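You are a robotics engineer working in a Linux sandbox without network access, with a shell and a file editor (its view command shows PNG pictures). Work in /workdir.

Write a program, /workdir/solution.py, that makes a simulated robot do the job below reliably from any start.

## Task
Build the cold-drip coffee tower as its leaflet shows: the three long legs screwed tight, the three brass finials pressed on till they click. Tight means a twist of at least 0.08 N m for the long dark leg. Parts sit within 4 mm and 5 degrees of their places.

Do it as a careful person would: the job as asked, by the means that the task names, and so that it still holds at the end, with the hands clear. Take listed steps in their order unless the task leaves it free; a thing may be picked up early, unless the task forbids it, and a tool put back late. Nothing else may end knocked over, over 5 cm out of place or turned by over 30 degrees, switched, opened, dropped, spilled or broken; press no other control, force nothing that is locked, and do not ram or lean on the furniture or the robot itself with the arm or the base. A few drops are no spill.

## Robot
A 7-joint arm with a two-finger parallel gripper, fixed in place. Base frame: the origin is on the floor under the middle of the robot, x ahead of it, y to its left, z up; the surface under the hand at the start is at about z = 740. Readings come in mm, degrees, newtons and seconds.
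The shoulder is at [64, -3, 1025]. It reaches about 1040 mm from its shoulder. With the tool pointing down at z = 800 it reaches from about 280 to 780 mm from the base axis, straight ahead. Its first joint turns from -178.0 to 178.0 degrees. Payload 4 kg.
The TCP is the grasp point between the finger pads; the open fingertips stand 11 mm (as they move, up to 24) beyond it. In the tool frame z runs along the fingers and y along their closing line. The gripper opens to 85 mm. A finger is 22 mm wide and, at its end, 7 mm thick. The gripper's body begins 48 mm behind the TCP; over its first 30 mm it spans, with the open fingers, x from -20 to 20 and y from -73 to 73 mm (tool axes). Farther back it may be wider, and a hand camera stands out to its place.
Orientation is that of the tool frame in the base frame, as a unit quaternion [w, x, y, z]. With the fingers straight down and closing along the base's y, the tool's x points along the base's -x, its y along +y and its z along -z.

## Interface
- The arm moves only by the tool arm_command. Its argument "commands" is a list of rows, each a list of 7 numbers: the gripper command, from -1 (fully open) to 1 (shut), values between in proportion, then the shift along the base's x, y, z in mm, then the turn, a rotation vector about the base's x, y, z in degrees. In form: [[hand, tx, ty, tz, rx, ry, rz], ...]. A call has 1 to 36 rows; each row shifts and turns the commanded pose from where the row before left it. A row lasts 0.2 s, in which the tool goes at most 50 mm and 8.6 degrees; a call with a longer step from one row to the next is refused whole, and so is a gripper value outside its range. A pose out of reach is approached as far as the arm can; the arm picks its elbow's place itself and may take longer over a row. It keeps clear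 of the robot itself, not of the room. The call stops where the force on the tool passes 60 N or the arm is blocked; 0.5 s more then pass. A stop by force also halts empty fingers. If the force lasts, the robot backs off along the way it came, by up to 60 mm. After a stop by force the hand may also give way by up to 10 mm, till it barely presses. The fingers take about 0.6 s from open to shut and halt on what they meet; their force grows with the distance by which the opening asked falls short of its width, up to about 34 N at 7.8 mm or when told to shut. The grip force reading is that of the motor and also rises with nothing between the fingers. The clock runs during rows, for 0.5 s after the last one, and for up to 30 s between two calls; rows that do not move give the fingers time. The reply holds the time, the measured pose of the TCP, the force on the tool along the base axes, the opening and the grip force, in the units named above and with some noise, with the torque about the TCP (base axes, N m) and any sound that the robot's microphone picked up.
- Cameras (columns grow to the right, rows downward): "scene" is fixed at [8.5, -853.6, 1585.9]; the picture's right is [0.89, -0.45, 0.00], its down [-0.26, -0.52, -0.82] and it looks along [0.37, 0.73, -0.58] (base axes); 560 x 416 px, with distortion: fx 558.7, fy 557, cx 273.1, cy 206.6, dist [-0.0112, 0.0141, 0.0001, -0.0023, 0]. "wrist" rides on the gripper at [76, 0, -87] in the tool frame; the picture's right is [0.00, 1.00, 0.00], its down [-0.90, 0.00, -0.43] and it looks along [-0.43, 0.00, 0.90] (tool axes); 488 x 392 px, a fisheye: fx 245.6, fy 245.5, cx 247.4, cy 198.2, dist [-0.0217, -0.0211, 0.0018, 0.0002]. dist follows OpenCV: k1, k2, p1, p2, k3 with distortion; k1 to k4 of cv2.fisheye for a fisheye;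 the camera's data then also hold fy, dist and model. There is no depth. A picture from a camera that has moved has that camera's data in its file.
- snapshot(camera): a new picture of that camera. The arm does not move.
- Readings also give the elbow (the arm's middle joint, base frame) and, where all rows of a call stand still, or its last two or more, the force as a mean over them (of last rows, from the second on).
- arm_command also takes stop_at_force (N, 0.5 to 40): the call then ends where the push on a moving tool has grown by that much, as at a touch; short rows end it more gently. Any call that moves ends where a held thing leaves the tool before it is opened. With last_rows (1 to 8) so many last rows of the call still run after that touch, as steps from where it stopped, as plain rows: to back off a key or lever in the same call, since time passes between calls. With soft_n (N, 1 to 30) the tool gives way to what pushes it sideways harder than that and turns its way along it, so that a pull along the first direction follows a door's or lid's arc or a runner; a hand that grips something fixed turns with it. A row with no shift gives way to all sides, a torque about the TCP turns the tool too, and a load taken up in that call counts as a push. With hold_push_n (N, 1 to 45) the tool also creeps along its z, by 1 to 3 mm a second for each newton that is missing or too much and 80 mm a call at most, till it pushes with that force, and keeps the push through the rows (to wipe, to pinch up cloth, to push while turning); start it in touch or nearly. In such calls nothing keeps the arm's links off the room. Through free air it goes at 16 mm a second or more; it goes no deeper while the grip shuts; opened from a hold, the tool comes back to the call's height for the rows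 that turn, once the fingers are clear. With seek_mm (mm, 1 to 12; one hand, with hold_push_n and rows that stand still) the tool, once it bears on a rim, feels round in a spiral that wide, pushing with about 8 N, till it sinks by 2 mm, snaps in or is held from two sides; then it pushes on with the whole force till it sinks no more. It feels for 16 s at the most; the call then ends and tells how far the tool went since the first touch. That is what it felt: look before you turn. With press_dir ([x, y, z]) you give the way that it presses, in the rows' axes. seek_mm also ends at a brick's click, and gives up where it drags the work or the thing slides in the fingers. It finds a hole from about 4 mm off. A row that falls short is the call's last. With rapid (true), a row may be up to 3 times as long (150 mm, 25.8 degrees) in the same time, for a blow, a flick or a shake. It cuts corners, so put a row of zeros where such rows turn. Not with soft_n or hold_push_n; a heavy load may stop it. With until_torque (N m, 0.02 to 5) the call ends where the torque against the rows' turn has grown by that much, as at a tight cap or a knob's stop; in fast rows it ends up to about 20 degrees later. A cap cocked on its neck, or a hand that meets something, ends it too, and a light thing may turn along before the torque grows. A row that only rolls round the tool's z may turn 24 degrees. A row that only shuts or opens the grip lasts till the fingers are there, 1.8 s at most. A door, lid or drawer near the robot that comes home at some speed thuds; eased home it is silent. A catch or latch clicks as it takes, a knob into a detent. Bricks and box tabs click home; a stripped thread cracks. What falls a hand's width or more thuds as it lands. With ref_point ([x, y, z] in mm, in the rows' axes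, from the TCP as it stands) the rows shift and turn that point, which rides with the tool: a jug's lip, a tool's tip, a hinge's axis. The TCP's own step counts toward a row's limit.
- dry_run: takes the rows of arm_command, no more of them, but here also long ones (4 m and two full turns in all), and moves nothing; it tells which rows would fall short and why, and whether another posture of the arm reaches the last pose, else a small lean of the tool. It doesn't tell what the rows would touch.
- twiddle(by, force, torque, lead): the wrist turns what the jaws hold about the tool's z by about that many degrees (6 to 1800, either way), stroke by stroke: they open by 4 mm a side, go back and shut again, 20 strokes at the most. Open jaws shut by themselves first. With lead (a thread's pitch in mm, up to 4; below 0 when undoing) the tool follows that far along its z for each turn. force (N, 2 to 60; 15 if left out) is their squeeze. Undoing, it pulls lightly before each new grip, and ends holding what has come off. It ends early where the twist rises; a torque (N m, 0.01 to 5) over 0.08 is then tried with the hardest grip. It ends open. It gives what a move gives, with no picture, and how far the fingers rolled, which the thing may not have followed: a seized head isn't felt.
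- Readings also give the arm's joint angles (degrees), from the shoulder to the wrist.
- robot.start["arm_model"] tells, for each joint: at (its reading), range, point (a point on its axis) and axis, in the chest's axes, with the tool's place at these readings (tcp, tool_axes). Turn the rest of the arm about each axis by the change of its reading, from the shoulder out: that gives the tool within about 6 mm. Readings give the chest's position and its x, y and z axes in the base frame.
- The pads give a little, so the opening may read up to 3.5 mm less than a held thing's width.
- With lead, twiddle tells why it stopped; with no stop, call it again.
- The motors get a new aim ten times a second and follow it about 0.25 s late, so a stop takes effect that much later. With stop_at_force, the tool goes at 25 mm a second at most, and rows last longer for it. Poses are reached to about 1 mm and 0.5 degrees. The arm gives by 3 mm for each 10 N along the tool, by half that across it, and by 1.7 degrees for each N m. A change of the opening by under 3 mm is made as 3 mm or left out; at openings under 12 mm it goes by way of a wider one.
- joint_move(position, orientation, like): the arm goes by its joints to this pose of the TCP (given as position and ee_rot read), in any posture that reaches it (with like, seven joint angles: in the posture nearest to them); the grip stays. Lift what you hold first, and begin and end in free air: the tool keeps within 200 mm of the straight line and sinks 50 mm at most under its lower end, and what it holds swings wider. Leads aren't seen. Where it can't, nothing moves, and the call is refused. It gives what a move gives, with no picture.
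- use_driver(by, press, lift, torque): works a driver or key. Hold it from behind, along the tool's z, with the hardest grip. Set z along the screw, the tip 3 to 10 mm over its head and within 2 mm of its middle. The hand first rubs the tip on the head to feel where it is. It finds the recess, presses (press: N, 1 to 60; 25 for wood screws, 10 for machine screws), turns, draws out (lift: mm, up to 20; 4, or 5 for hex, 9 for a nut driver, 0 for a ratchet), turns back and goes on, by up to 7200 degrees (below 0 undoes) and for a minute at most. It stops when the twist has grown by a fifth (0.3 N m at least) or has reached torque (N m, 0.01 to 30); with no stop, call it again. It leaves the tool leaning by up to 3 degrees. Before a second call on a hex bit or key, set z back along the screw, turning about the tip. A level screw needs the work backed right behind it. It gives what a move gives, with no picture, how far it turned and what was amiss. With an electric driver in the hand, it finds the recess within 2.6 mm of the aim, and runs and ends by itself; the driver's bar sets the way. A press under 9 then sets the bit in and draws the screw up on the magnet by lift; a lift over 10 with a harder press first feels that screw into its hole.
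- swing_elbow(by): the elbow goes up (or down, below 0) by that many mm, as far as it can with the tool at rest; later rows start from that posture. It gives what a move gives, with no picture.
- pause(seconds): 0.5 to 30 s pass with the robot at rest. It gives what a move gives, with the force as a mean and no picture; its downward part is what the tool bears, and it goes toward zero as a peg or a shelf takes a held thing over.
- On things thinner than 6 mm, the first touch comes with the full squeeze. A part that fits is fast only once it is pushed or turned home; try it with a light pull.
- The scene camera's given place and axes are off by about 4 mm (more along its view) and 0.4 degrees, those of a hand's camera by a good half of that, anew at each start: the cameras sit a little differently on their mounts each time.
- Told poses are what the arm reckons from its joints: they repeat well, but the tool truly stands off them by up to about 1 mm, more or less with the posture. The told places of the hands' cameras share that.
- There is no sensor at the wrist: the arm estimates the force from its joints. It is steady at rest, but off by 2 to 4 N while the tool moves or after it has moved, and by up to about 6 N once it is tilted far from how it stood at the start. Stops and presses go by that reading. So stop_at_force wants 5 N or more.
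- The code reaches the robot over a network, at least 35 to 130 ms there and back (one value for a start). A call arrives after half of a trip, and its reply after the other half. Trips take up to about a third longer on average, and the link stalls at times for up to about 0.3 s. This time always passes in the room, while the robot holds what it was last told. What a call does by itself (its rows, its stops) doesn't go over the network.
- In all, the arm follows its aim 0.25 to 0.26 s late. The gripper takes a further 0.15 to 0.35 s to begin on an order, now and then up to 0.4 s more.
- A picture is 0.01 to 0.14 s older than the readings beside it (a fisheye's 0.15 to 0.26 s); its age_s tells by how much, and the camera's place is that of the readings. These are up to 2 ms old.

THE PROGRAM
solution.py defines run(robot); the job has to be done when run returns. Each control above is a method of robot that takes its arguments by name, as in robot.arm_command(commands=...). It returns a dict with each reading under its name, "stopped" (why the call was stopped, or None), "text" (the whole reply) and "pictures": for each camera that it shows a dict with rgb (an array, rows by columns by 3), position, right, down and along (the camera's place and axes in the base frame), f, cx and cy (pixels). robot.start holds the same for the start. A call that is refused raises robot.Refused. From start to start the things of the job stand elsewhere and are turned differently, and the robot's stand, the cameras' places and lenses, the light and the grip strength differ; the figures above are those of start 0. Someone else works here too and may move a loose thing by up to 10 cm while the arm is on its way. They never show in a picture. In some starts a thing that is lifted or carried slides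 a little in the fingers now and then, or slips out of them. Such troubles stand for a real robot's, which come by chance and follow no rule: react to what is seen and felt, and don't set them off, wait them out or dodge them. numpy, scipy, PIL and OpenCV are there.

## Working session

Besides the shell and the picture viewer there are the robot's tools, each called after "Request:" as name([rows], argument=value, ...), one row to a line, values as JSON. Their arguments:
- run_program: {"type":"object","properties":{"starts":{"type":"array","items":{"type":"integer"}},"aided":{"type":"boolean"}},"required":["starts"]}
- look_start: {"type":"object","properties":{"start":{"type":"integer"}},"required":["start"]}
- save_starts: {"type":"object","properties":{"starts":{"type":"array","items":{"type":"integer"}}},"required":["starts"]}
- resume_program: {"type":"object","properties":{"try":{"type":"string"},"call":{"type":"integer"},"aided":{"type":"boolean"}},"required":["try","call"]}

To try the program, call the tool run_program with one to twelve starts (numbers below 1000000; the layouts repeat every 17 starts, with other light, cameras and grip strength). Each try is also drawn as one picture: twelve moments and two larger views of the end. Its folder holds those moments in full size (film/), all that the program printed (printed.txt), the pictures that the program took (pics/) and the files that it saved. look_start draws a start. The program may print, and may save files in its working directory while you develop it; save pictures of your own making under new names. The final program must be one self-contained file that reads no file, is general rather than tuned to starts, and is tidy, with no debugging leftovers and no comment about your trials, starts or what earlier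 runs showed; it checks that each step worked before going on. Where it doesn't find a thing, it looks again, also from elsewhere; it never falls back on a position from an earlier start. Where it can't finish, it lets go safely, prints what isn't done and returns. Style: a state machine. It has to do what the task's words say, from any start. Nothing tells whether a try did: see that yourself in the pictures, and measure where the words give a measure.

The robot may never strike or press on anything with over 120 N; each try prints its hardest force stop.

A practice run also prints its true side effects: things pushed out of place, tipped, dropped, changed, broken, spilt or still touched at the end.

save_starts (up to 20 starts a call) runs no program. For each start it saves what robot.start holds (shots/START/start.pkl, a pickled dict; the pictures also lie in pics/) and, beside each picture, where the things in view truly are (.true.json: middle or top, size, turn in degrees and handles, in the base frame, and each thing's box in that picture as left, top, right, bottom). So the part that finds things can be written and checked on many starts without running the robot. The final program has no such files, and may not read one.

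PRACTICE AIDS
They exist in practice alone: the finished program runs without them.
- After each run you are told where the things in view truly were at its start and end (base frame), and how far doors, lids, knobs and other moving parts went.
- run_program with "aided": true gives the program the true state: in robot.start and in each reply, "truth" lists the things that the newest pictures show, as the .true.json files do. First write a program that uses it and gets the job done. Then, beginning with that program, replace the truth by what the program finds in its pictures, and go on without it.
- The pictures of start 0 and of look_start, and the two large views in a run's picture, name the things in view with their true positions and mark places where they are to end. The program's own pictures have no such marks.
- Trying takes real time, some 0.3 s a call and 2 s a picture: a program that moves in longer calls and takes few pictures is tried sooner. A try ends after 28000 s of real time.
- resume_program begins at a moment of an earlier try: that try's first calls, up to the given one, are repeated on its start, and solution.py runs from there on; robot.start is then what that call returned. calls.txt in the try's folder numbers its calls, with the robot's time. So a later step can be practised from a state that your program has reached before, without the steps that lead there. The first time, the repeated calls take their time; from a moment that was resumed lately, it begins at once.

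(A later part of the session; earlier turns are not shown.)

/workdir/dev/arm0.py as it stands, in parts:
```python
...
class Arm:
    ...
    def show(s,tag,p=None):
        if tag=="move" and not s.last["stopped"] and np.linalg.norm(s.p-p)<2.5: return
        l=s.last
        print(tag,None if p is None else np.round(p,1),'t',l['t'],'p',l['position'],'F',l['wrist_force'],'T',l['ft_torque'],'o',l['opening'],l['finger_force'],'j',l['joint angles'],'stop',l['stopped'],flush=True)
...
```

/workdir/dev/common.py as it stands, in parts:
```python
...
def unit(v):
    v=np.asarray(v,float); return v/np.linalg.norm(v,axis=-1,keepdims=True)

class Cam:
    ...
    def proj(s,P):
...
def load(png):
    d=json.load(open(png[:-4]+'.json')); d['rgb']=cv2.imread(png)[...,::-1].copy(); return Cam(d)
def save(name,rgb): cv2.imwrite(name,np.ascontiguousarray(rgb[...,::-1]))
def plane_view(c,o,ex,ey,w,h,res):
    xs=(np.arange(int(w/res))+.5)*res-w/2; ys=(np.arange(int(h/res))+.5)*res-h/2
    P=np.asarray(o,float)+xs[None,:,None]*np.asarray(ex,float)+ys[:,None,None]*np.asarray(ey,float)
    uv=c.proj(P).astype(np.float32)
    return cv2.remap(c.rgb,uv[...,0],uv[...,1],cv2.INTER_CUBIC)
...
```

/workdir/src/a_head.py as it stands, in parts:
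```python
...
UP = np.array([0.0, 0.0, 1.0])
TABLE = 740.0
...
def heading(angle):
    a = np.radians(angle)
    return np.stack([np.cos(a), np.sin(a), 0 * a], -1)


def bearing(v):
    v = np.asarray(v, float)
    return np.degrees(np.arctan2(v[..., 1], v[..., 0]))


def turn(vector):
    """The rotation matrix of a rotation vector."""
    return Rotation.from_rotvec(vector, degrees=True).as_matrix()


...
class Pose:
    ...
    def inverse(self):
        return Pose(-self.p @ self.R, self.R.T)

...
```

View /workdir/tmp/a.png

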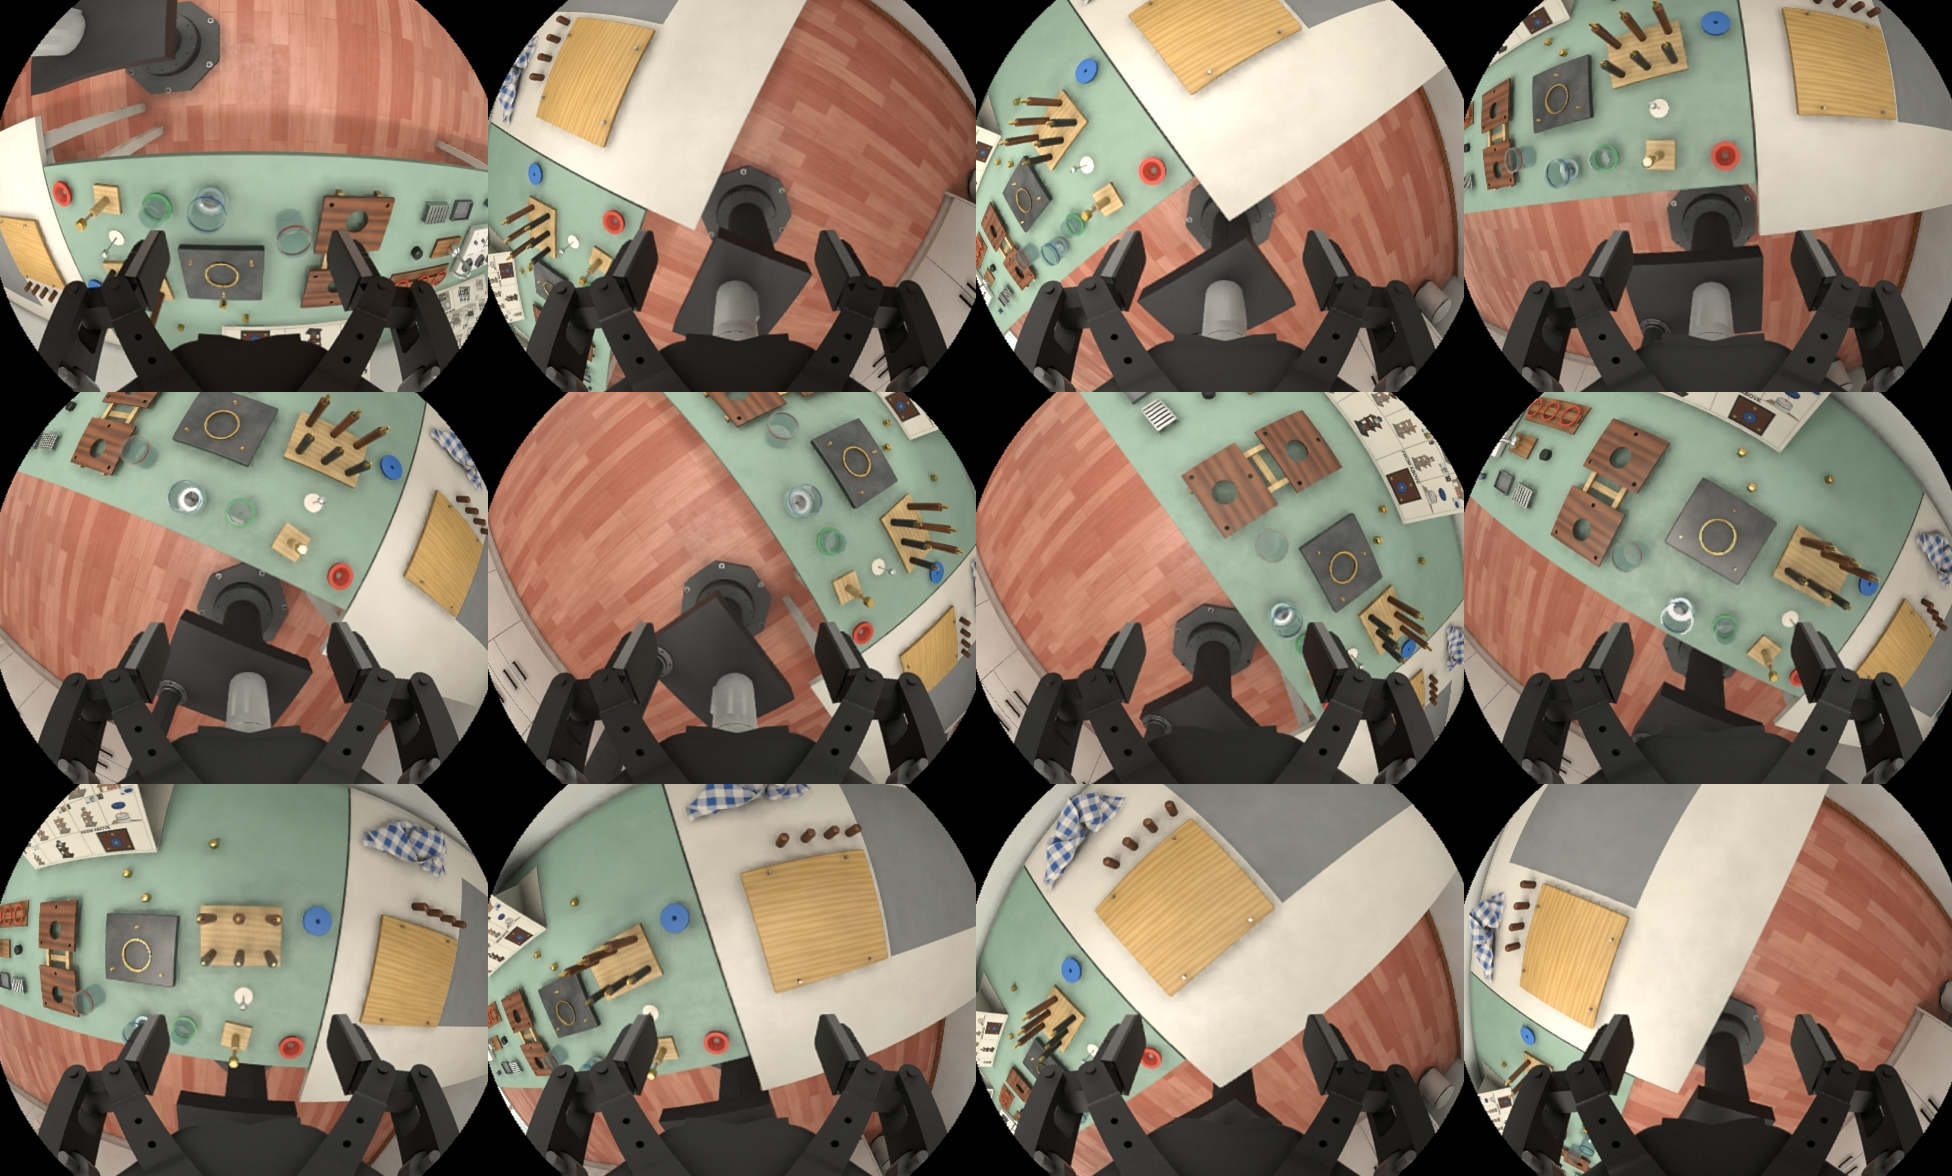

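```bash
cd /workdir; cat > dev/crops.py <<'EOF'
import sys,glob; sys.path.insert(0,'/workdir/dev')
from common import *
things={'tank':((560,342),40,60),'beaker':((362,195),37,60),'cyl':((458,305),29,50),'red':((372,-186),8,45),'blue':((440,-94),8,45),'pin':((337,-9),58,75),'filter':((634,105),35,50),'fin':((286,94),10,22)}
files=[f for r in ('002','003') for f in sorted(glob.glob(f'/workdir/runs/{r}_start0/pics/*_wrist.png'))]
cams=[load(f) for f in files]
def look(c,P,half,n=240):
    d=unit(P-c.p); ex=unit(np.cross(d,[0,0,1])); ey=np.cross(d,ex)
    return plane_view(c,P,ex,ey,2*half,2*half,2*half/n)[:n,:n]
rows=[]
for name,(xy,h,half) in things.items():
    P=np.array([*xy,740+h]); L=[]
    for c,f in zip(cams,files):
        u,v=c.proj(P); d=np.linalg.norm(P-c.p)
        if 60<u<430 and 30<v<215: L.append((d,f,c,np.degrees(np.arccos((c.p[2]-P[2])/d))))
    L.sort(key=lambda x:x[0]); L=L[:7]
    pick=[L[0],sorted(L,key=lambda x:x[3])[len(L)//2],max(L,key=lambda x:x[3])]
    print(name,[(x[1][14:17]+x[1][-14:-10],int(x[0]),int(x[3])) for x in pick])
    rows.append(np.hstack([cv2.resize(look(x[2],P,half),(240,240)) for x in pick]))
save('/workdir/tmp/a.png',np.hstack([np.vstack(rows[:4]),np.vstack(rows[4:])]))
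EOF
python3 dev/crops.py
```

```text
tank [('002/051', 208, 5), ('003/044', 294, 44), ('003/093', 256, 54)]
beaker [('003/117', 181, 23), ('003/040', 271, 28), ('002/046', 274, 40)]
cyl [('003/093', 207, 39), ('002/051', 249, 28), ('002/037', 267, 41)]
red [('002/060', 207, 15), ('002/032', 495, 46), ('003/054', 433, 51)]
blue [('002/060', 208, 16), ('002/032', 421, 36), ('003/058', 406, 54)]
pin [('002/060', 219, 47), ('003/054', 299, 43), ('002/060', 219, 47)]
filter [('003/058', 217, 13), ('003/047', 279, 25), ('003/040', 288, 33)]
fin [('003/117', 200, 15), ('002/005', 515, 35), ('002/000', 412, 38)]
```

View /workdir/tmp/a.png

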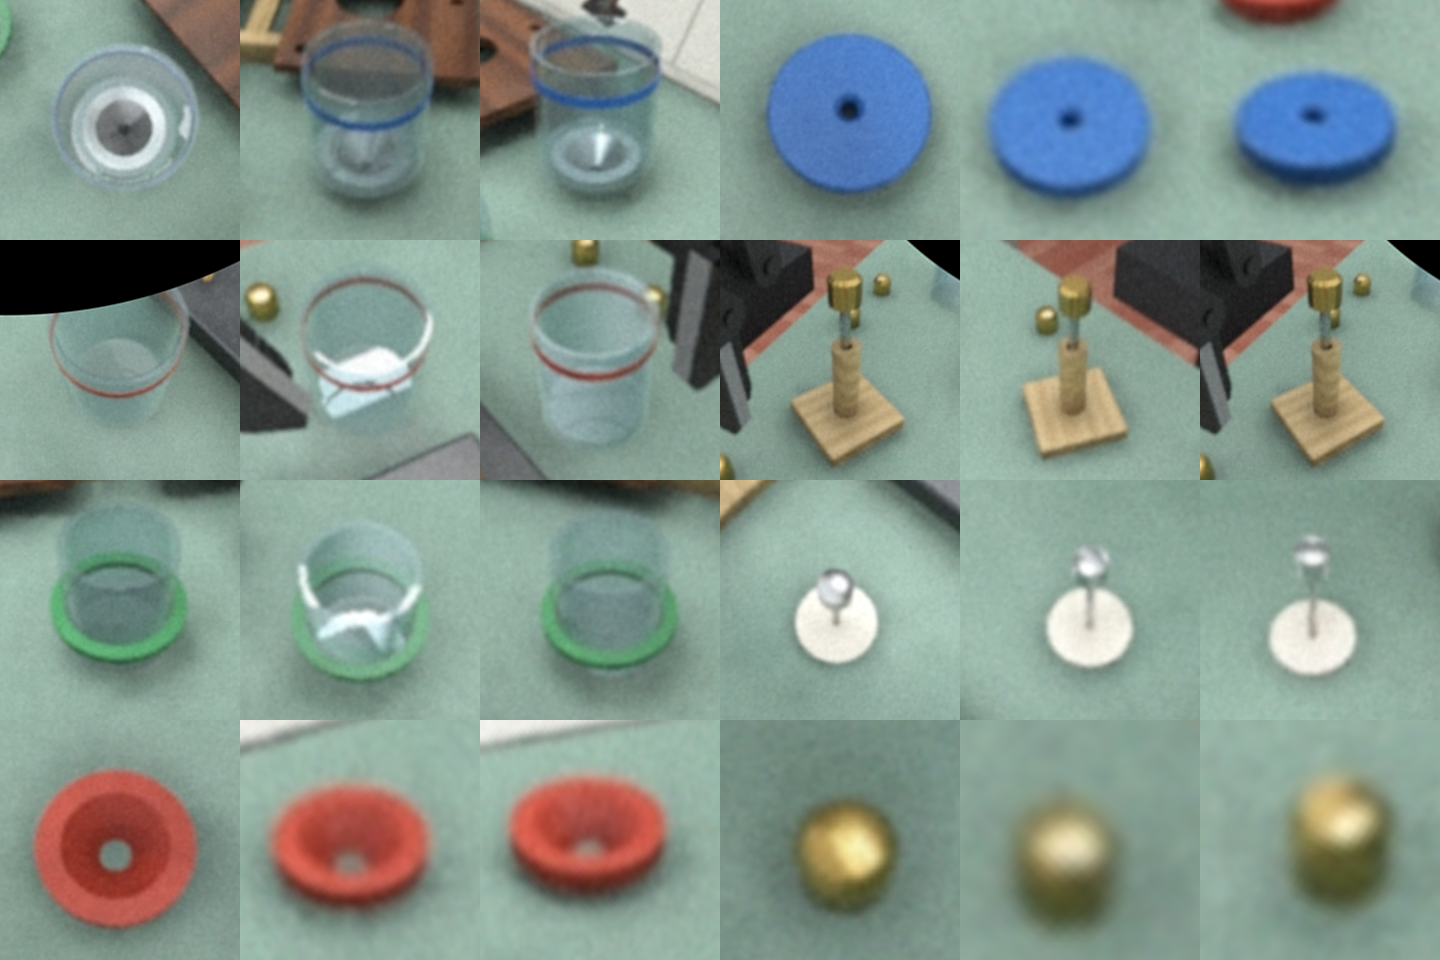

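```bash
cd /workdir; cat > dev/data.py <<'EOF'
import sys,glob,json; sys.path.insert(0,'/workdir/dev')
from common import *
SH={'walnut plate':'plate','long dark leg':'leg','short black post':'post','brass finial':'finial','red banded beaker':'beaker','blue banded tank':'tank','green flanged cylinder':'cylinder','stalked filter disc':'filter','valve pin':'valve','red funnel lid':'red lid','blue tank lid':'blue lid'}
def truth(k):
    out={}
    for c in ('scene','wrist'):
        for x in json.load(open(f'/workdir/shots/{k%17}/pics/000_{c}.true.json'))['things']:
            if x['name'] not in SH: continue
            L=out.setdefault(SH[x['name']],[]); p=(*x['centre'][:2],x['yaw'])
            if p not in L: L.append(p)
    return out
def pics(run):
    out=[]
    for f in sorted(glob.glob(f'/workdir/runs/{run}/pics/*_wrist.png'))[1:]:
        d=json.load(open(f[:-4]+'.json')); d['rgb']=cv2.imread(f)[...,::-1].copy(); out.append(d)
    return out
def survey(k): return pics(f'{11 if k<9 else 12:03d}_start{k}')
EOF
cat > dev/col.py <<'EOF'
from data import *
S={}
for k in range(17):
    T=truth(k); tabs=[]
    for d in survey(k):
        c=Cam(d); im=cv2.GaussianBlur(d['rgb'].astype(np.float32),(0,0),0.6); R,G,B=im[:225].reshape(-1,3).T
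        m=(G>1.06*R)&(G>B)&(G>50)
        if m.sum()<8000: continue
        t=np.median(im[:225].reshape(-1,3)[m],0); tabs.append(t)
        n=(im+4)/(t+4)
        def add(name,P):
            P=np.array(P,float).reshape(-1,3); uv=c.proj(P); ok=(uv[:,1]>5)&(uv[:,1]<220)&(np.hypot(uv[:,0]-247,uv[:,1]-198)<200)&(np.linalg.norm(P-c.p,axis=1)<620)
            for u,v in uv[ok]: S.setdefault(name,[]).append(n[int(round(v)),int(round(u))])
        a=np.arange(8)*np.pi/4; ring=lambda p,r,z:np.c_[p[0]+r*np.cos(a),p[1]+r*np.sin(a),0*a+z]
        idx=np.random.choice(np.flatnonzero(m),30); S.setdefault('table',[]).extend(n[:225].reshape(-1,3)[idx])
        for p in T['red lid']: add('red',ring(p,21,754))
        for p in T['blue lid']: add('blue',ring(p,16,755))
        for p in T['plate']: add('walnut',ring(p,44,766))
        for p in T['finial']: add('brass',ring(p,2.5,752))
        for p in T['filter']: add('white',ring(p,11,743))
        for p in T['cylinder']: add('leaf',ring(p,26,762))
        for p in T['valve']: add('wood',ring(p,19,752))
        for p in T['post'][:2]: add('post',[[p[0],p[1],z] for z in (780,800)])
        for p in T['leg'][:2]: add('leg',[[p[0],p[1],z] for z in (830,850)])
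        for p in T['beaker']: add('redband',ring(p,29,805))
        for p in T['tank']: add('blueband',ring(p,30,808))
    print(k,np.round(np.log(np.array(tabs)[:,[0,2]]/np.array(tabs)[:,[1]]),2).T.round(2).tolist(),[int(t[1]) for t in tabs]) if k%3==0 else None
col={'table':(0,120,0),'red':(255,0,0),'blue':(0,0,255),'walnut':(120,60,20),'brass':(230,190,0),'white':(170,170,170),'leaf':(0,255,0),'wood':(255,140,200),'post':(0,0,0),'leg':(150,0,150),'redband':(255,120,0),'blueband':(0,200,255)}
im=np.full((700,1500,3),255,np.uint8)
for g in np.arange(-1.5,2.01,0.5):
    for o in (0,750): cv2.line(im,(int(o+280+g*220),0),(int(o+280+g*220),700),(225,225,225)); cv2.putText(im,str(g),(int(o+280+g*220),12),0,0.4,(0,0,0))
    cv2.line(im,(0,int(350-g*220)),(1500,int(350-g*220)),(225,225,225)); cv2.putText(im,str(g),(0,int(350-g*220)),0,0.4,(0,0,0))
for n,v in S.items():
    v=np.log(np.array(v)); a=v[:,0]-v[:,1]; b=v[:,2]-v[:,1]; l=v.mean(1)
    print(n,len(v),*[np.percentile(x,[10,50,90]).round(2) for x in (a,b,l)])
    for i in np.random.permutation(len(v))[:500]:
        cv2.circle(im,(int(280+a[i]*220),int(350-b[i]*220)),1,col[n],-1); cv2.circle(im,(int(1030+a[i]*220),int(350-l[i]*220)),1,col[n],-1)
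save('/workdir/tmp/a.png',im)
EOF
cd dev; python3 col.py
```

```text
0 [[-0.17000000178813934, -0.17000000178813934, -0.17000000178813934, -0.17000000178813934, -0.17000000178813934, -0.17000000178813934, -0.1599999964237213, -0.1899999976158142, -0.20000000298023224, -0.20000000298023224], [-0.07999999821186066, -0.07999999821186066, -0.07999999821186066, -0.07999999821186066, -0.07999999821186066, -0.07999999821186066, -0.07000000029802322, -0.07999999821186066, -0.07999999821186066, -0.09000000357627869]] [167, 173, 183, 178, 164, 168, 170, 150, 146, 151]
3 [[-0.11999999731779099, -0.11999999731779099, -0.11999999731779099, -0.12999999523162842, -0.11999999731779099, -0.11999999731779099, -0.11999999731779099, -0.14000000059604645, -0.14000000059604645], [-0.14000000059604645, -0.14000000059604645, -0.14000000059604645, -0.14000000059604645, -0.14000000059604645, -0.14000000059604645, -0.14000000059604645, -0.15000000596046448, -0.15000000596046448]] [193, 168, 174, 165, 170, 159, 159, 160, 172]
6 [[-0.15000000596046448, -0.14000000059604645, -0.15000000596046448, -0.15000000596046448, -0.15000000596046448, -0.15000000596046448, -0.15000000596046448, -0.15000000596046448, -0.1599999964237213, -0.1599999964237213], [-0.10000000149011612, -0.10000000149011612, -0.10000000149011612, -0.10000000149011612, -0.10000000149011612, -0.10000000149011612, -0.10000000149011612, -0.10000000149011612, -0.10999999940395355, -0.10999999940395355]] [197, 206, 211, 225, 218, 186, 200, 194, 171, 182]
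9 [[-0.17000000178813934, -0.17000000178813934, -0.17000000178813934, -0.17000000178813934, -0.17000000178813934, -0.17000000178813934, -0.17000000178813934, -0.17000000178813934, -0.18000000715255737, -0.18000000715255737], [-0.10000000149011612, -0.10000000149011612, -0.10000000149011612, -0.10000000149011612, -0.10000000149011612, -0.10000000149011612, -0.10000000149011612, -0.10000000149011612, -0.10999999940395355, -0.10999999940395355]] [171, 178, 197, 170, 182, 186, 161, 173, 158, 171]
12 [[-0.17000000178813934, -0.17000000178813934, -0.17000000178813934, -0.17000000178813934, -0.17000000178813934, -0.17000000178813934, -0.17000000178813934, -0.17000000178813934, -0.17000000178813934, -0.18000000715255737], [-0.07999999821186066, -0.07999999821186066, -0.07999999821186066, -0.07999999821186066, -0.07999999821186066, -0.07999999821186066, -0.07999999821186066, -0.07999999821186066, -0.09000000357627869, -0.09000000357627869]] [188, 190, 177, 190, 210, 179, 192, 180, 168, 154]
15 [[-0.12999999523162842, -0.14000000059604645, -0.14000000059604645, -0.14000000059604645, -0.14000000059604645, -0.14000000059604645, -0.14000000059604645, -0.14000000059604645, -0.15000000596046448, -0.1599999964237213], [-0.10000000149011612, -0.10000000149011612, -0.09000000357627869, -0.09000000357627869, -0.10000000149011612, -0.10000000149011612, -0.09000000357627869, -0.10000000149011612, -0.10000000149011612, -0.10000000149011612]] [185, 168, 166, 175, 184, 160, 167, 157, 163, 158]
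table 5130 [-0.02 -0.    0.02] [-0.01 -0.    0.01] [-0.18  0.    0.1 ]
red 536 [0.81 0.93 1.07] [-0.12 -0.07 -0.04] [-0.61 -0.36 -0.2 ]
blue 534 [-0.36 -0.26 -0.16] [0.44 0.49 0.55] [-0.32 -0.16 -0.07]
brass 1075 [0.16 0.21 0.25] [-0.34 -0.22 -0.11] [-0.34  0.08  0.29]
wood 502 [0.27 0.28 0.29] [-0.23 -0.18 -0.16] [-0.13  0.04  0.11]
post 383 [0.13 0.2  0.28] [-0.18 -0.09 -0.02] [-1.34 -1.12 -0.7 ]
leg 346 [0.36 0.46 0.53] [-0.32 -0.21 -0.11] [-1.15 -0.94 -0.5 ]
white 578 [0.14 0.17 0.18] [0.02 0.04 0.07] [0.22 0.35 0.45]
leaf 582 [-0.28 -0.17 -0.08] [-0.2  -0.11 -0.03] [-0.36 -0.22 -0.07]
redband 584 [0.01 0.05 0.16] [0.01 0.02 0.04] [-0.33 -0.1   0.03]
blueband 516 [-0.08 -0.01  0.03] [0.03 0.07 0.16] [-0.37 -0.1   0.05]
walnut 880 [0.38 0.43 0.47] [-0.13 -0.09 -0.04] [-0.54 -0.39 -0.26]
```

View /workdir/tmp/a.png

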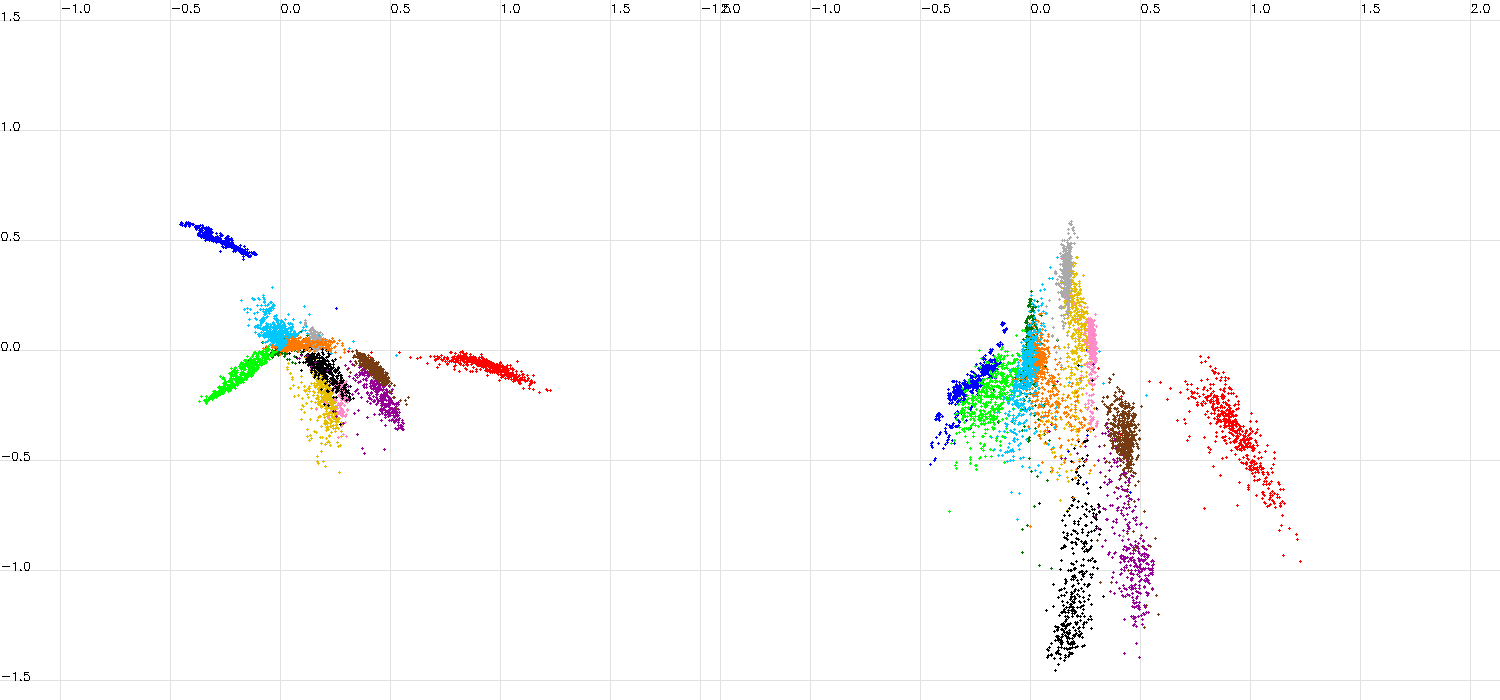

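```bash
cd /workdir; cat > src/b_shapes.py <<'EOF'

# ---------------------------------------------------------------- shapes of the things

@dataclass
class Solid:
    """An upright block with rounded corners; with no half-sides it is a cylinder."""
    low: float
    high: float
    radius: float = 0.0
    half: tuple = (0.0, 0.0)
    centre: tuple = (0.0, 0.0)
    clear: bool = False

    def beside(self, points):
        """How far points lie outside of the block's footprint."""
        q = np.abs(points[..., :2] - self.centre) - self.half
        return np.linalg.norm(np.maximum(q, 0), axis=-1) + np.minimum(q.max(-1), 0) - self.radius

    def contains(self, points):
        return (points[..., 2] > self.low) & (points[..., 2] < self.high) & (self.beside(points) < 0)

    def skin(self, step=10.0):
        """Points on the block's walls and on its two ends."""
        if self.radius:
            outline = self.radius * heading(np.linspace(0, 360, max(8, int(6.3 * self.radius / step)), False))[:, :2]
        else:
            corners = np.array([(1, 1), (-1, 1), (-1, -1), (1, -1), (1, 1)]) * self.half
            outline = np.vstack([np.linspace(a, b, int(np.linalg.norm(b - a) / step) + 1, False)
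                                 for a, b in zip(corners, corners[1:])])
        levels = np.linspace(self.low, self.high, int((self.high - self.low) / step) + 2)
        rings = [(1.0, z) for z in levels] + [(k, z) for k in (0.66, 0.33) for z in (self.low, self.high)]
        return np.vstack([np.c_[outline * k + self.centre, np.full(len(outline), z)] for k, z in rings])


def block(x0, x1, y0, y1, low, high):
    return Solid(low, high, half=((x1 - x0) / 2, (y1 - y0) / 2), centre=((x0 + x1) / 2, (y0 + y1) / 2))


# The outlines below give, for an eye at some place, points on an edge with the edge's direction and outward side.

@dataclass
class Barrel:
    """The outline of a cylinder; `ends` tells whether its near lower and far upper arcs show."""
    colour: str
    radius: float
    low: float
    high: float
    centre: tuple = (0.0, 0.0)
    ends: tuple = (True, True)

    def edge(self, eye):
        centre = np.array([*self.centre, 0.0])
        out = heading(np.linspace(0, 360, int(np.clip(2 * self.radius, 14, 56)), False))
        near = ((eye - centre - self.radius * out) * out).sum(1) > 0
        points = centre + self.radius * out + np.outer(np.where(near, self.low, self.high), UP)
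        keep = np.where(near, *self.ends)
        parts = [(points[keep], np.cross(UP, out)[keep], out[keep])]
        distance = np.linalg.norm((eye - centre)[:2])
        levels = np.arange(self.low + 2.0, self.high - 1.0, max(2.5, (self.high - self.low) / 14))
        if distance > 2 * self.radius:
            for side in (1, -1):
                out = heading(bearing(eye - centre) + side * np.degrees(np.arccos(self.radius / distance)))
                points = centre + self.radius * out + np.outer(levels, UP)
                parts.append((points, np.tile(UP, (len(levels), 1)), np.tile(out, (len(levels), 1))))
        return [np.concatenate(column) for column in zip(*parts)]


@dataclass
class Bore:
    """The outline of a round hole; without `low` it is the upper rim alone."""
    colour: str
    radius: float
    high: float
    low: float = None
    centre: tuple = (0.0, 0.0)

    def edge(self, eye):
        centre = np.array([*self.centre, 0.0])
        out = heading(np.linspace(0, 360, int(np.clip(2 * self.radius, 12, 56)), False))
        wall_shows = ((eye - centre - self.radius * out) * out).sum(1) < 0
        z = np.where(wall_shows, self.high if self.low is None else self.low, self.high)
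        return centre + self.radius * out + np.outer(z, UP), np.cross(UP, out), -out


@dataclass
class Band:
    """A thin coloured line round a glass."""
    colour: str
    radius: float
    height: float

    def edge(self, eye):
        out = heading(np.linspace(0, 360, 60, False))
        return self.radius * out + self.height * UP, np.cross(UP, out), out


@dataclass
class Dome:
    """The outline of a ball, as far as it lies above `low`."""
    colour: str
    radius: float
    height: float
    low: float

    def edge(self, eye):
        sight = unit(eye - self.height * UP)
        across = unit(np.cross(sight, [0.01, 0.02, 1.0]))
        out = heading(np.linspace(0, 360, 20, False))[:, :2] @ np.array([across, np.cross(sight, across)])
        points = self.height * UP + self.radius * out
        keep = points[:, 2] > self.low
        return points[keep], np.cross(sight, out)[keep], out[keep]


@dataclass
class Slab:
    """The outline of a rectangular block."""
    colour: str
    solid: Solid

    def edge(self, eye):
        parts, s = [], self.solid
        for out in heading(np.arange(4) * 90.0):
            along = np.cross(UP, out)
            middle = np.array([*s.centre, 0.0]) + out * (np.abs(out[:2]) @ s.half)
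            middle[2] = s.low if (eye - middle) @ out > 0 else s.high
            steps = np.linspace(-0.9, 0.9, 24) * (np.abs(along[:2]) @ s.half)
            parts.append((middle + np.outer(steps, along), np.tile(along, (24, 1)), np.tile(out, (24, 1))))
        return [np.concatenate(column) for column in zip(*parts)]


def ring(inner, outer, centres=((0.0, 0.0),)):
    def region(xy):
        distances = [np.linalg.norm(xy - centre, axis=-1) for centre in centres]
        return np.any([(d >= inner) & (d <= outer) for d in distances], axis=0)
    return region


def rim_of(solid, inner, outer):
    def region(xy):
        distance = solid.beside(xy)
        return (distance >= inner) & (distance <= outer)
    return region


@dataclass
class Kind:
    """How a kind of thing is built, from the middle of its underside, and how it is told from others.

    Each clue is (colour, height, region, share): so large a share of the region has that colour.
    """
    name: str
    solids: list
    outlines: list
    clues: list
    rests_at: float = TABLE
    turns: int = 0

    @property
    def height(self):
        return max(solid.high for solid in self.solids)


STUDS = np.array([(57.5, 0.0), (-34.4, -59.4), (-34.4, 59.4)])
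BASE_SLAB = block(-61.0, 83.6, -83.0, 83.0, 0.0, 23.0)
PLATE_SLAB = block(-49.8, 73.2, -75.0, 75.0, 0.0, 8.0)
RACK_SLAB = block(-58.0, 58.0, -82.0, 82.0, 0.0, 14.0)
STAND_SLAB = block(-30.0, 30.0, -30.0, 30.0, 0.0, 12.0)

BASE = Kind(
    "base", [BASE_SLAB, Solid(23, 29, 33.5, clear=True)] + [Solid(23, 34, 2.5, centre=tuple(s)) for s in STUDS],
    [Slab("grey", BASE_SLAB), Barrel("brass", 33.7, 23, 30), Bore("brass", 30.7, 30, 23)]
    + [Barrel("brass", 2.3, 23, 34.5, tuple(s)) for s in STUDS],
    [("brass", 27, ring(30, 34), 0.7), ("grey", 23, ring(40, 54), 0.8), ("grey", 23, rim_of(BASE_SLAB, -12, -3), 0.95),
     ("table", 16, rim_of(BASE_SLAB, 8, 18), 0.9)], turns=360)
RACK = Kind(
    "rack", [RACK_SLAB], [Slab("wood", RACK_SLAB)],
    [("wood", 14, rim_of(RACK_SLAB, -14, -3), 0.9), ("wood", 14, rim_of(RACK_SLAB, -60, -14), 0.6),
     ("table", 10, rim_of(RACK_SLAB, 6, 16), 0.85)], turns=180)
STAND = Kind(
    "stand", [STAND_SLAB, Solid(12, 72, 8)], [Slab("wood", STAND_SLAB)],
    [("wood", 12, rim_of(STAND_SLAB, -14, -3), 0.9), ("table", 8, rim_of(STAND_SLAB, 6, 14), 0.85),
     ("brass", 55, ring(0, 5), 0.7)], turns=90)
PLATE = Kind(
    "walnut plate", [PLATE_SLAB],
    [Slab("walnut", PLATE_SLAB), Bore("walnut", 24.5, 8, 0)],
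    [("walnut", 8, rim_of(PLATE_SLAB, -14, -3), 0.98), ("not walnut", 5, ring(0, 19), 0.95),
     ("walnut", 8, ring(29, 44), 0.95), ("not walnut", 5, rim_of(PLATE_SLAB, 5, 15), 0.95)], 758.0, 360)
LEG = Kind(
    "long leg", [Solid(0, 115, 9), Solid(115, 141, 3.6)],
    [Barrel("walnut", 8.8, 0, 115, ends=(True, False)), Barrel("brass", 3.6, 119, 137, ends=(False, False))],
    [("walnut", 105, ring(0, 5), 0.8), ("walnut", 70, ring(0, 5), 0.8), ("walnut", 30, ring(0, 5), 0.8),
     ("brass", 132, ring(0, 2.5), 0.5), ("not walnut", 90, ring(16, 22), 0.6)], 754.0)
POST = Kind(
    "short post", [Solid(0, 86, 9), Solid(86, 104, 3.6)],
    [Barrel("black", 8.8, 0, 86, ends=(True, False)), Barrel("brass", 3.6, 89, 100, ends=(False, False))],
    [("black", 72, ring(0, 5), 0.7), ("black", 45, ring(0, 5), 0.7), ("black", 20, ring(0, 5), 0.7),
     ("brass", 98, ring(0, 2.5), 0.4), ("not black", 60, ring(16, 22), 0.6)], 754.0)
BEAKER = Kind(
    "red banded beaker", [Solid(0, 75, 29, clear=True)], [Band("red line", 29.0, 65.0)],
    [("red line", 65, ring(27.5, 30.5), 0.45), ("not red line", 65, ring(0, 22), 0.9),
     ("not red", 65, ring(20, 36), 0.8)])
TANK = Kind(
    "blue banded tank", [Solid(0, 12, 23.5, clear=True), Solid(12, 80, 30, clear=True)], [Band("blue line", 30.0, 68.0)],
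    [("blue line", 68, ring(28.5, 31.5), 0.45), ("not table", 10, ring(0, 20), 0.6),
     ("not blue", 12, ring(0, 26), 0.8)])
CYLINDER = Kind(
    "green flanged cylinder", [Solid(0, 58, 23.3, clear=True), Solid(20, 24, 29, clear=True)],
    [Barrel("green", 29.0, 20, 24)],
    [("green", 22, ring(24, 28.5), 0.6), ("not green", 22, ring(34, 40), 0.9), ("not green", 22, ring(0, 16), 0.8)])
RED_LID = Kind(
    "red funnel lid", [Solid(0, 6, 25), Solid(6, 15, 29)], [Barrel("red", 29.0, 6, 15)],
    [("red", 13, ring(12, 26), 0.95), ("not red", 11, ring(35, 42), 0.9), ("table", 11, ring(37, 44), 0.3)])
BLUE_LID = Kind(
    "blue lid", [Solid(0, 6, 26), Solid(6, 15, 30)], [Barrel("blue", 30.0, 6, 15), Bore("blue", 4.5, 15)],
    [("blue", 15, ring(9, 27), 0.95), ("not blue", 11, ring(36, 43), 0.9), ("table", 11, ring(38, 45), 0.3)])
FILTER = Kind(
    "filter disc", [Solid(0, 3, 19), Solid(3, 57, 1.5), Solid(57, 70, 6.5)], [Barrel("white", 19.0, 0, 3)],
    [("white", 3, ring(5, 16), 0.85), ("not white", 3, ring(23, 29), 0.9), ("table", 3, ring(24, 30), 0.6)])
FINIAL = Kind(
    "brass finial", [Solid(0, 20, 9.5)], [Barrel("brass", 9.5, 0, 12, ends=(True, False)), Dome("brass", 9.5, 10.5, 12.0)],
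    [("brass", 10, ring(0, 7), 0.85), ("not brass", 10, ring(16, 22), 0.9), ("table", 10, ring(17, 24), 0.6)])
VALVE = Kind(
    "valve pin", [Solid(0, 88, 3), Solid(88, 105, 9)], [Barrel("brass", 9.0, 88, 105)],
    [("brass", 97, ring(0, 6), 0.8), ("not brass", 97, ring(15, 21), 0.6), ("wood", 0, ring(14, 26), 0.8)], 752.0)


@dataclass(eq=False)
class Thing:
    kind: Kind
    pose: Pose

    def skin(self, step=10.0):
        return self.pose(np.vstack([solid.skin(step) for solid in self.kind.solids]))


def fingertips(opening):
    """How far the fingertips stand beyond the TCP."""
    return np.sqrt(57.15 ** 2 - (opening / 2 - 5.44) ** 2) - 32.9


def hand_solids(opening):
    """The gripper and its camera in the tool's frame."""
    pad, tip = opening / 2, fingertips(opening)
    solids = [Solid(-330, -100, 48), block(-38, 38, -42, 42, -100, -66), block(30, 92, -16, 16, -125, -80),
              block(-56, -30, -25, 25, -125, -78)]
    for side in (1, -1):
        for depth, inner, outer, low, high in ((11, pad, pad + 8, tip - 30, tip), (13, pad, pad + 19, tip - 42, tip - 30),
                                               (20, pad + 2, pad + 31, tip - 60, tip - 40),
                                               (20, 10, max(pad + 31, 52), -95, tip - 60)):
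            solids.append(block(-depth, depth, *sorted((side * inner, side * outer)), low, high))
    return solids

EOF
cat > src/c_sight.py <<'EOF'

# ---------------------------------------------------------------- seeing

def ramp(x, nothing, full):
    return np.clip((x - nothing) / (full - nothing), 0, 1)


def ridge(x):
    return cv2.morphologyEx(x, cv2.MORPH_TOPHAT, cv2.getStructuringElement(cv2.MORPH_ELLIPSE, (13, 13)))


# How much a pixel has of each colour, from log(red / green), log(blue / green) and log(brightness),
# all taken against the green of the table.
COLOURS = {
    "table": lambda r, b, v: ramp(np.hypot(r, b), 0.08, 0.045),
    "red": lambda r, b, v: ramp(r, 0.52, 0.7),
    "blue": lambda r, b, v: ramp(b, 0.2, 0.34) * ramp(r, 0.12, 0.0),
    "green": lambda r, b, v: ramp(-r - b, 0.06, 0.17) * ramp(b, 0.0, -0.03),
    "white": lambda r, b, v: ramp(r, 0.06, 0.11) * ramp(r, 0.29, 0.23) * ramp(b, -0.07, -0.02) * ramp(v, -0.08, 0.1),
    "brass": lambda r, b, v: ramp(b, -0.03, -0.1) * ramp(r, 0.04, 0.1) * ramp(r, 0.42, 0.33),
    "wood": lambda r, b, v: ramp(b, -0.07, -0.13) * ramp(r, 0.16, 0.23) * ramp(r, 0.42, 0.35) * ramp(v, -0.9, -0.6),
    "walnut": lambda r, b, v: ramp(r, 0.29, 0.36) * ramp(r, 0.8, 0.68) * ramp(v, 0.05, -0.15),
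    "grey": lambda r, b, v: ramp(r, 0.05, 0.1) * ramp(r, 0.33, 0.27) * ramp(b, -0.08, -0.01) * ramp(v, 0.25, 0.05),
    "black": lambda r, b, v: ramp(v, -0.55, -0.8) * ramp(r, 0.38, 0.3),
    "red line": lambda r, b, v: ramp(ridge(r), 0.04, 0.13) * ramp(b, -0.09, -0.03),
    "blue line": lambda r, b, v: ramp(ridge(b - r / 2), 0.05, 0.14) * ramp(b, 0.0, 0.06),
}


def sample(image, pixels, interpolation=cv2.INTER_LINEAR):
    pixels = np.asarray(pixels, np.float32)
    return cv2.remap(image, pixels[..., 0], pixels[..., 1], interpolation)


class View:
    """One picture of the wrist camera."""

    def __init__(self, picture, table_colour):
        self.picture = picture
        left, _, right = np.linalg.svd(np.array([picture["right"], picture["down"], picture["along"]], float).T)
        self.told = Pose(picture["position"], left @ right)
        self.camera = self.told
        rgb = picture["rgb"].astype(np.float32)
        soft = cv2.GaussianBlur(rgb, (0, 0), 0.7)
        red, green, blue = soft.transpose(2, 0, 1)
        table = (green > 1.06 * red) & (green > blue) & (green > 50)
        self.table_colour = np.median(soft[table], 0) if table.sum() > 4000 else table_colour
        logs = np.log((soft + 4) / (self.table_colour + 4))
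        self.hue = (logs[..., 0] - logs[..., 1], logs[..., 2] - logs[..., 1], logs.mean(2))
        level = rgb / self.table_colour
        self.contrast = np.dstack([level[..., 0] - level[..., 1], level[..., 2] - level[..., 1], 0.35 * level.mean(2)])
        rows, columns = np.indices(green.shape)
        self.open = np.zeros(green.shape, np.float32)
        self.open[3:-3, 3:-3] = (np.hypot(columns - picture["cx"], rows - picture["cy"]) < 0.96 * picture["f"])[3:-3, 3:-3]
        self.colours = {}

    def mount(self, error):
        """Allows for the camera sitting off its told place by a shift and a turn."""
        self.camera = self.told @ Pose(error[:3], turn(error[3:]))

    def project(self, points, camera=None):
        x, y, z = np.moveaxis((camera or self.camera).inverse()(points), -1, 0)
        radius = np.hypot(x, y) + 1e-9
        angle = np.minimum(np.arctan2(radius, z), 1.5)
        k, square = self.picture["dist"], angle * angle
        scale = angle * (1 + square * (k[0] + square * (k[1] + square * (k[2] + square * k[3])))) / radius
        return np.stack([self.picture["f"] * x * scale + self.picture["cx"],
                         self.picture["fy"] * y * scale + self.picture["cy"]], -1)

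    def hide(self, pose, solids):
        """Marks what these solids cover as unseen."""
        for solid in solids:
            points = pose(solid.skin(6.0))
            points = points[self.camera.inverse()(points)[:, 2] > 25]
            if len(points) > 2:
                hull = cv2.convexHull(np.round(self.project(points)).astype(np.int32))
                cv2.fillConvexPoly(self.open, hull, 0)
                cv2.polylines(self.open, [hull], True, 0, 5)

    def colour(self, name):
        if name not in self.colours:
            self.colours[name] = 1 - self.colour(name[4:]) if name.startswith("not ") else COLOURS[name](*self.hue)
        return self.colours[name]


class Chart:
    """The colours that several views show on level planes over a patch of the table."""

    def __init__(self, views, centre, reach, cell=2.0):
        self.views, self.cell = views, cell
        steps = np.arange(-int(reach / cell), int(reach / cell) + 1) * cell
        self.xy = np.stack(np.meshgrid(steps + centre[0], steps + centre[1], indexing="ij"), -1)
        self.layers = {}

    def layer(self, colour, z):
        """The mean of a colour over the views, and where any view shows that plane."""
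        if (colour, z) not in self.layers:
            coarse = cv2.resize(self.xy, None, fx=0.25, fy=0.25, interpolation=cv2.INTER_LINEAR)
            size = self.xy.shape[1::-1]
            points = np.dstack([coarse, np.full(coarse.shape[:2], z)])
            total = weights = 0
            for view in self.views:
                nearness = (400 / np.linalg.norm(points - view.camera.p, axis=-1)) ** 4
                table = np.dstack([view.project(points), nearness]).astype(np.float32)
                table = cv2.resize(table, None, fx=4, fy=4)[:size[1], :size[0]]
                weight = sample(view.open, table[..., :2]) * table[..., 2]
                total = total + weight * sample(view.colour(colour), table[..., :2])
                weights = weights + weight
            self.layers[colour, z] = total / (weights + 1e-6), (weights > 0.03).astype(np.float32)
        return self.layers[colour, z]
EOF
```

```text
(no output)
```

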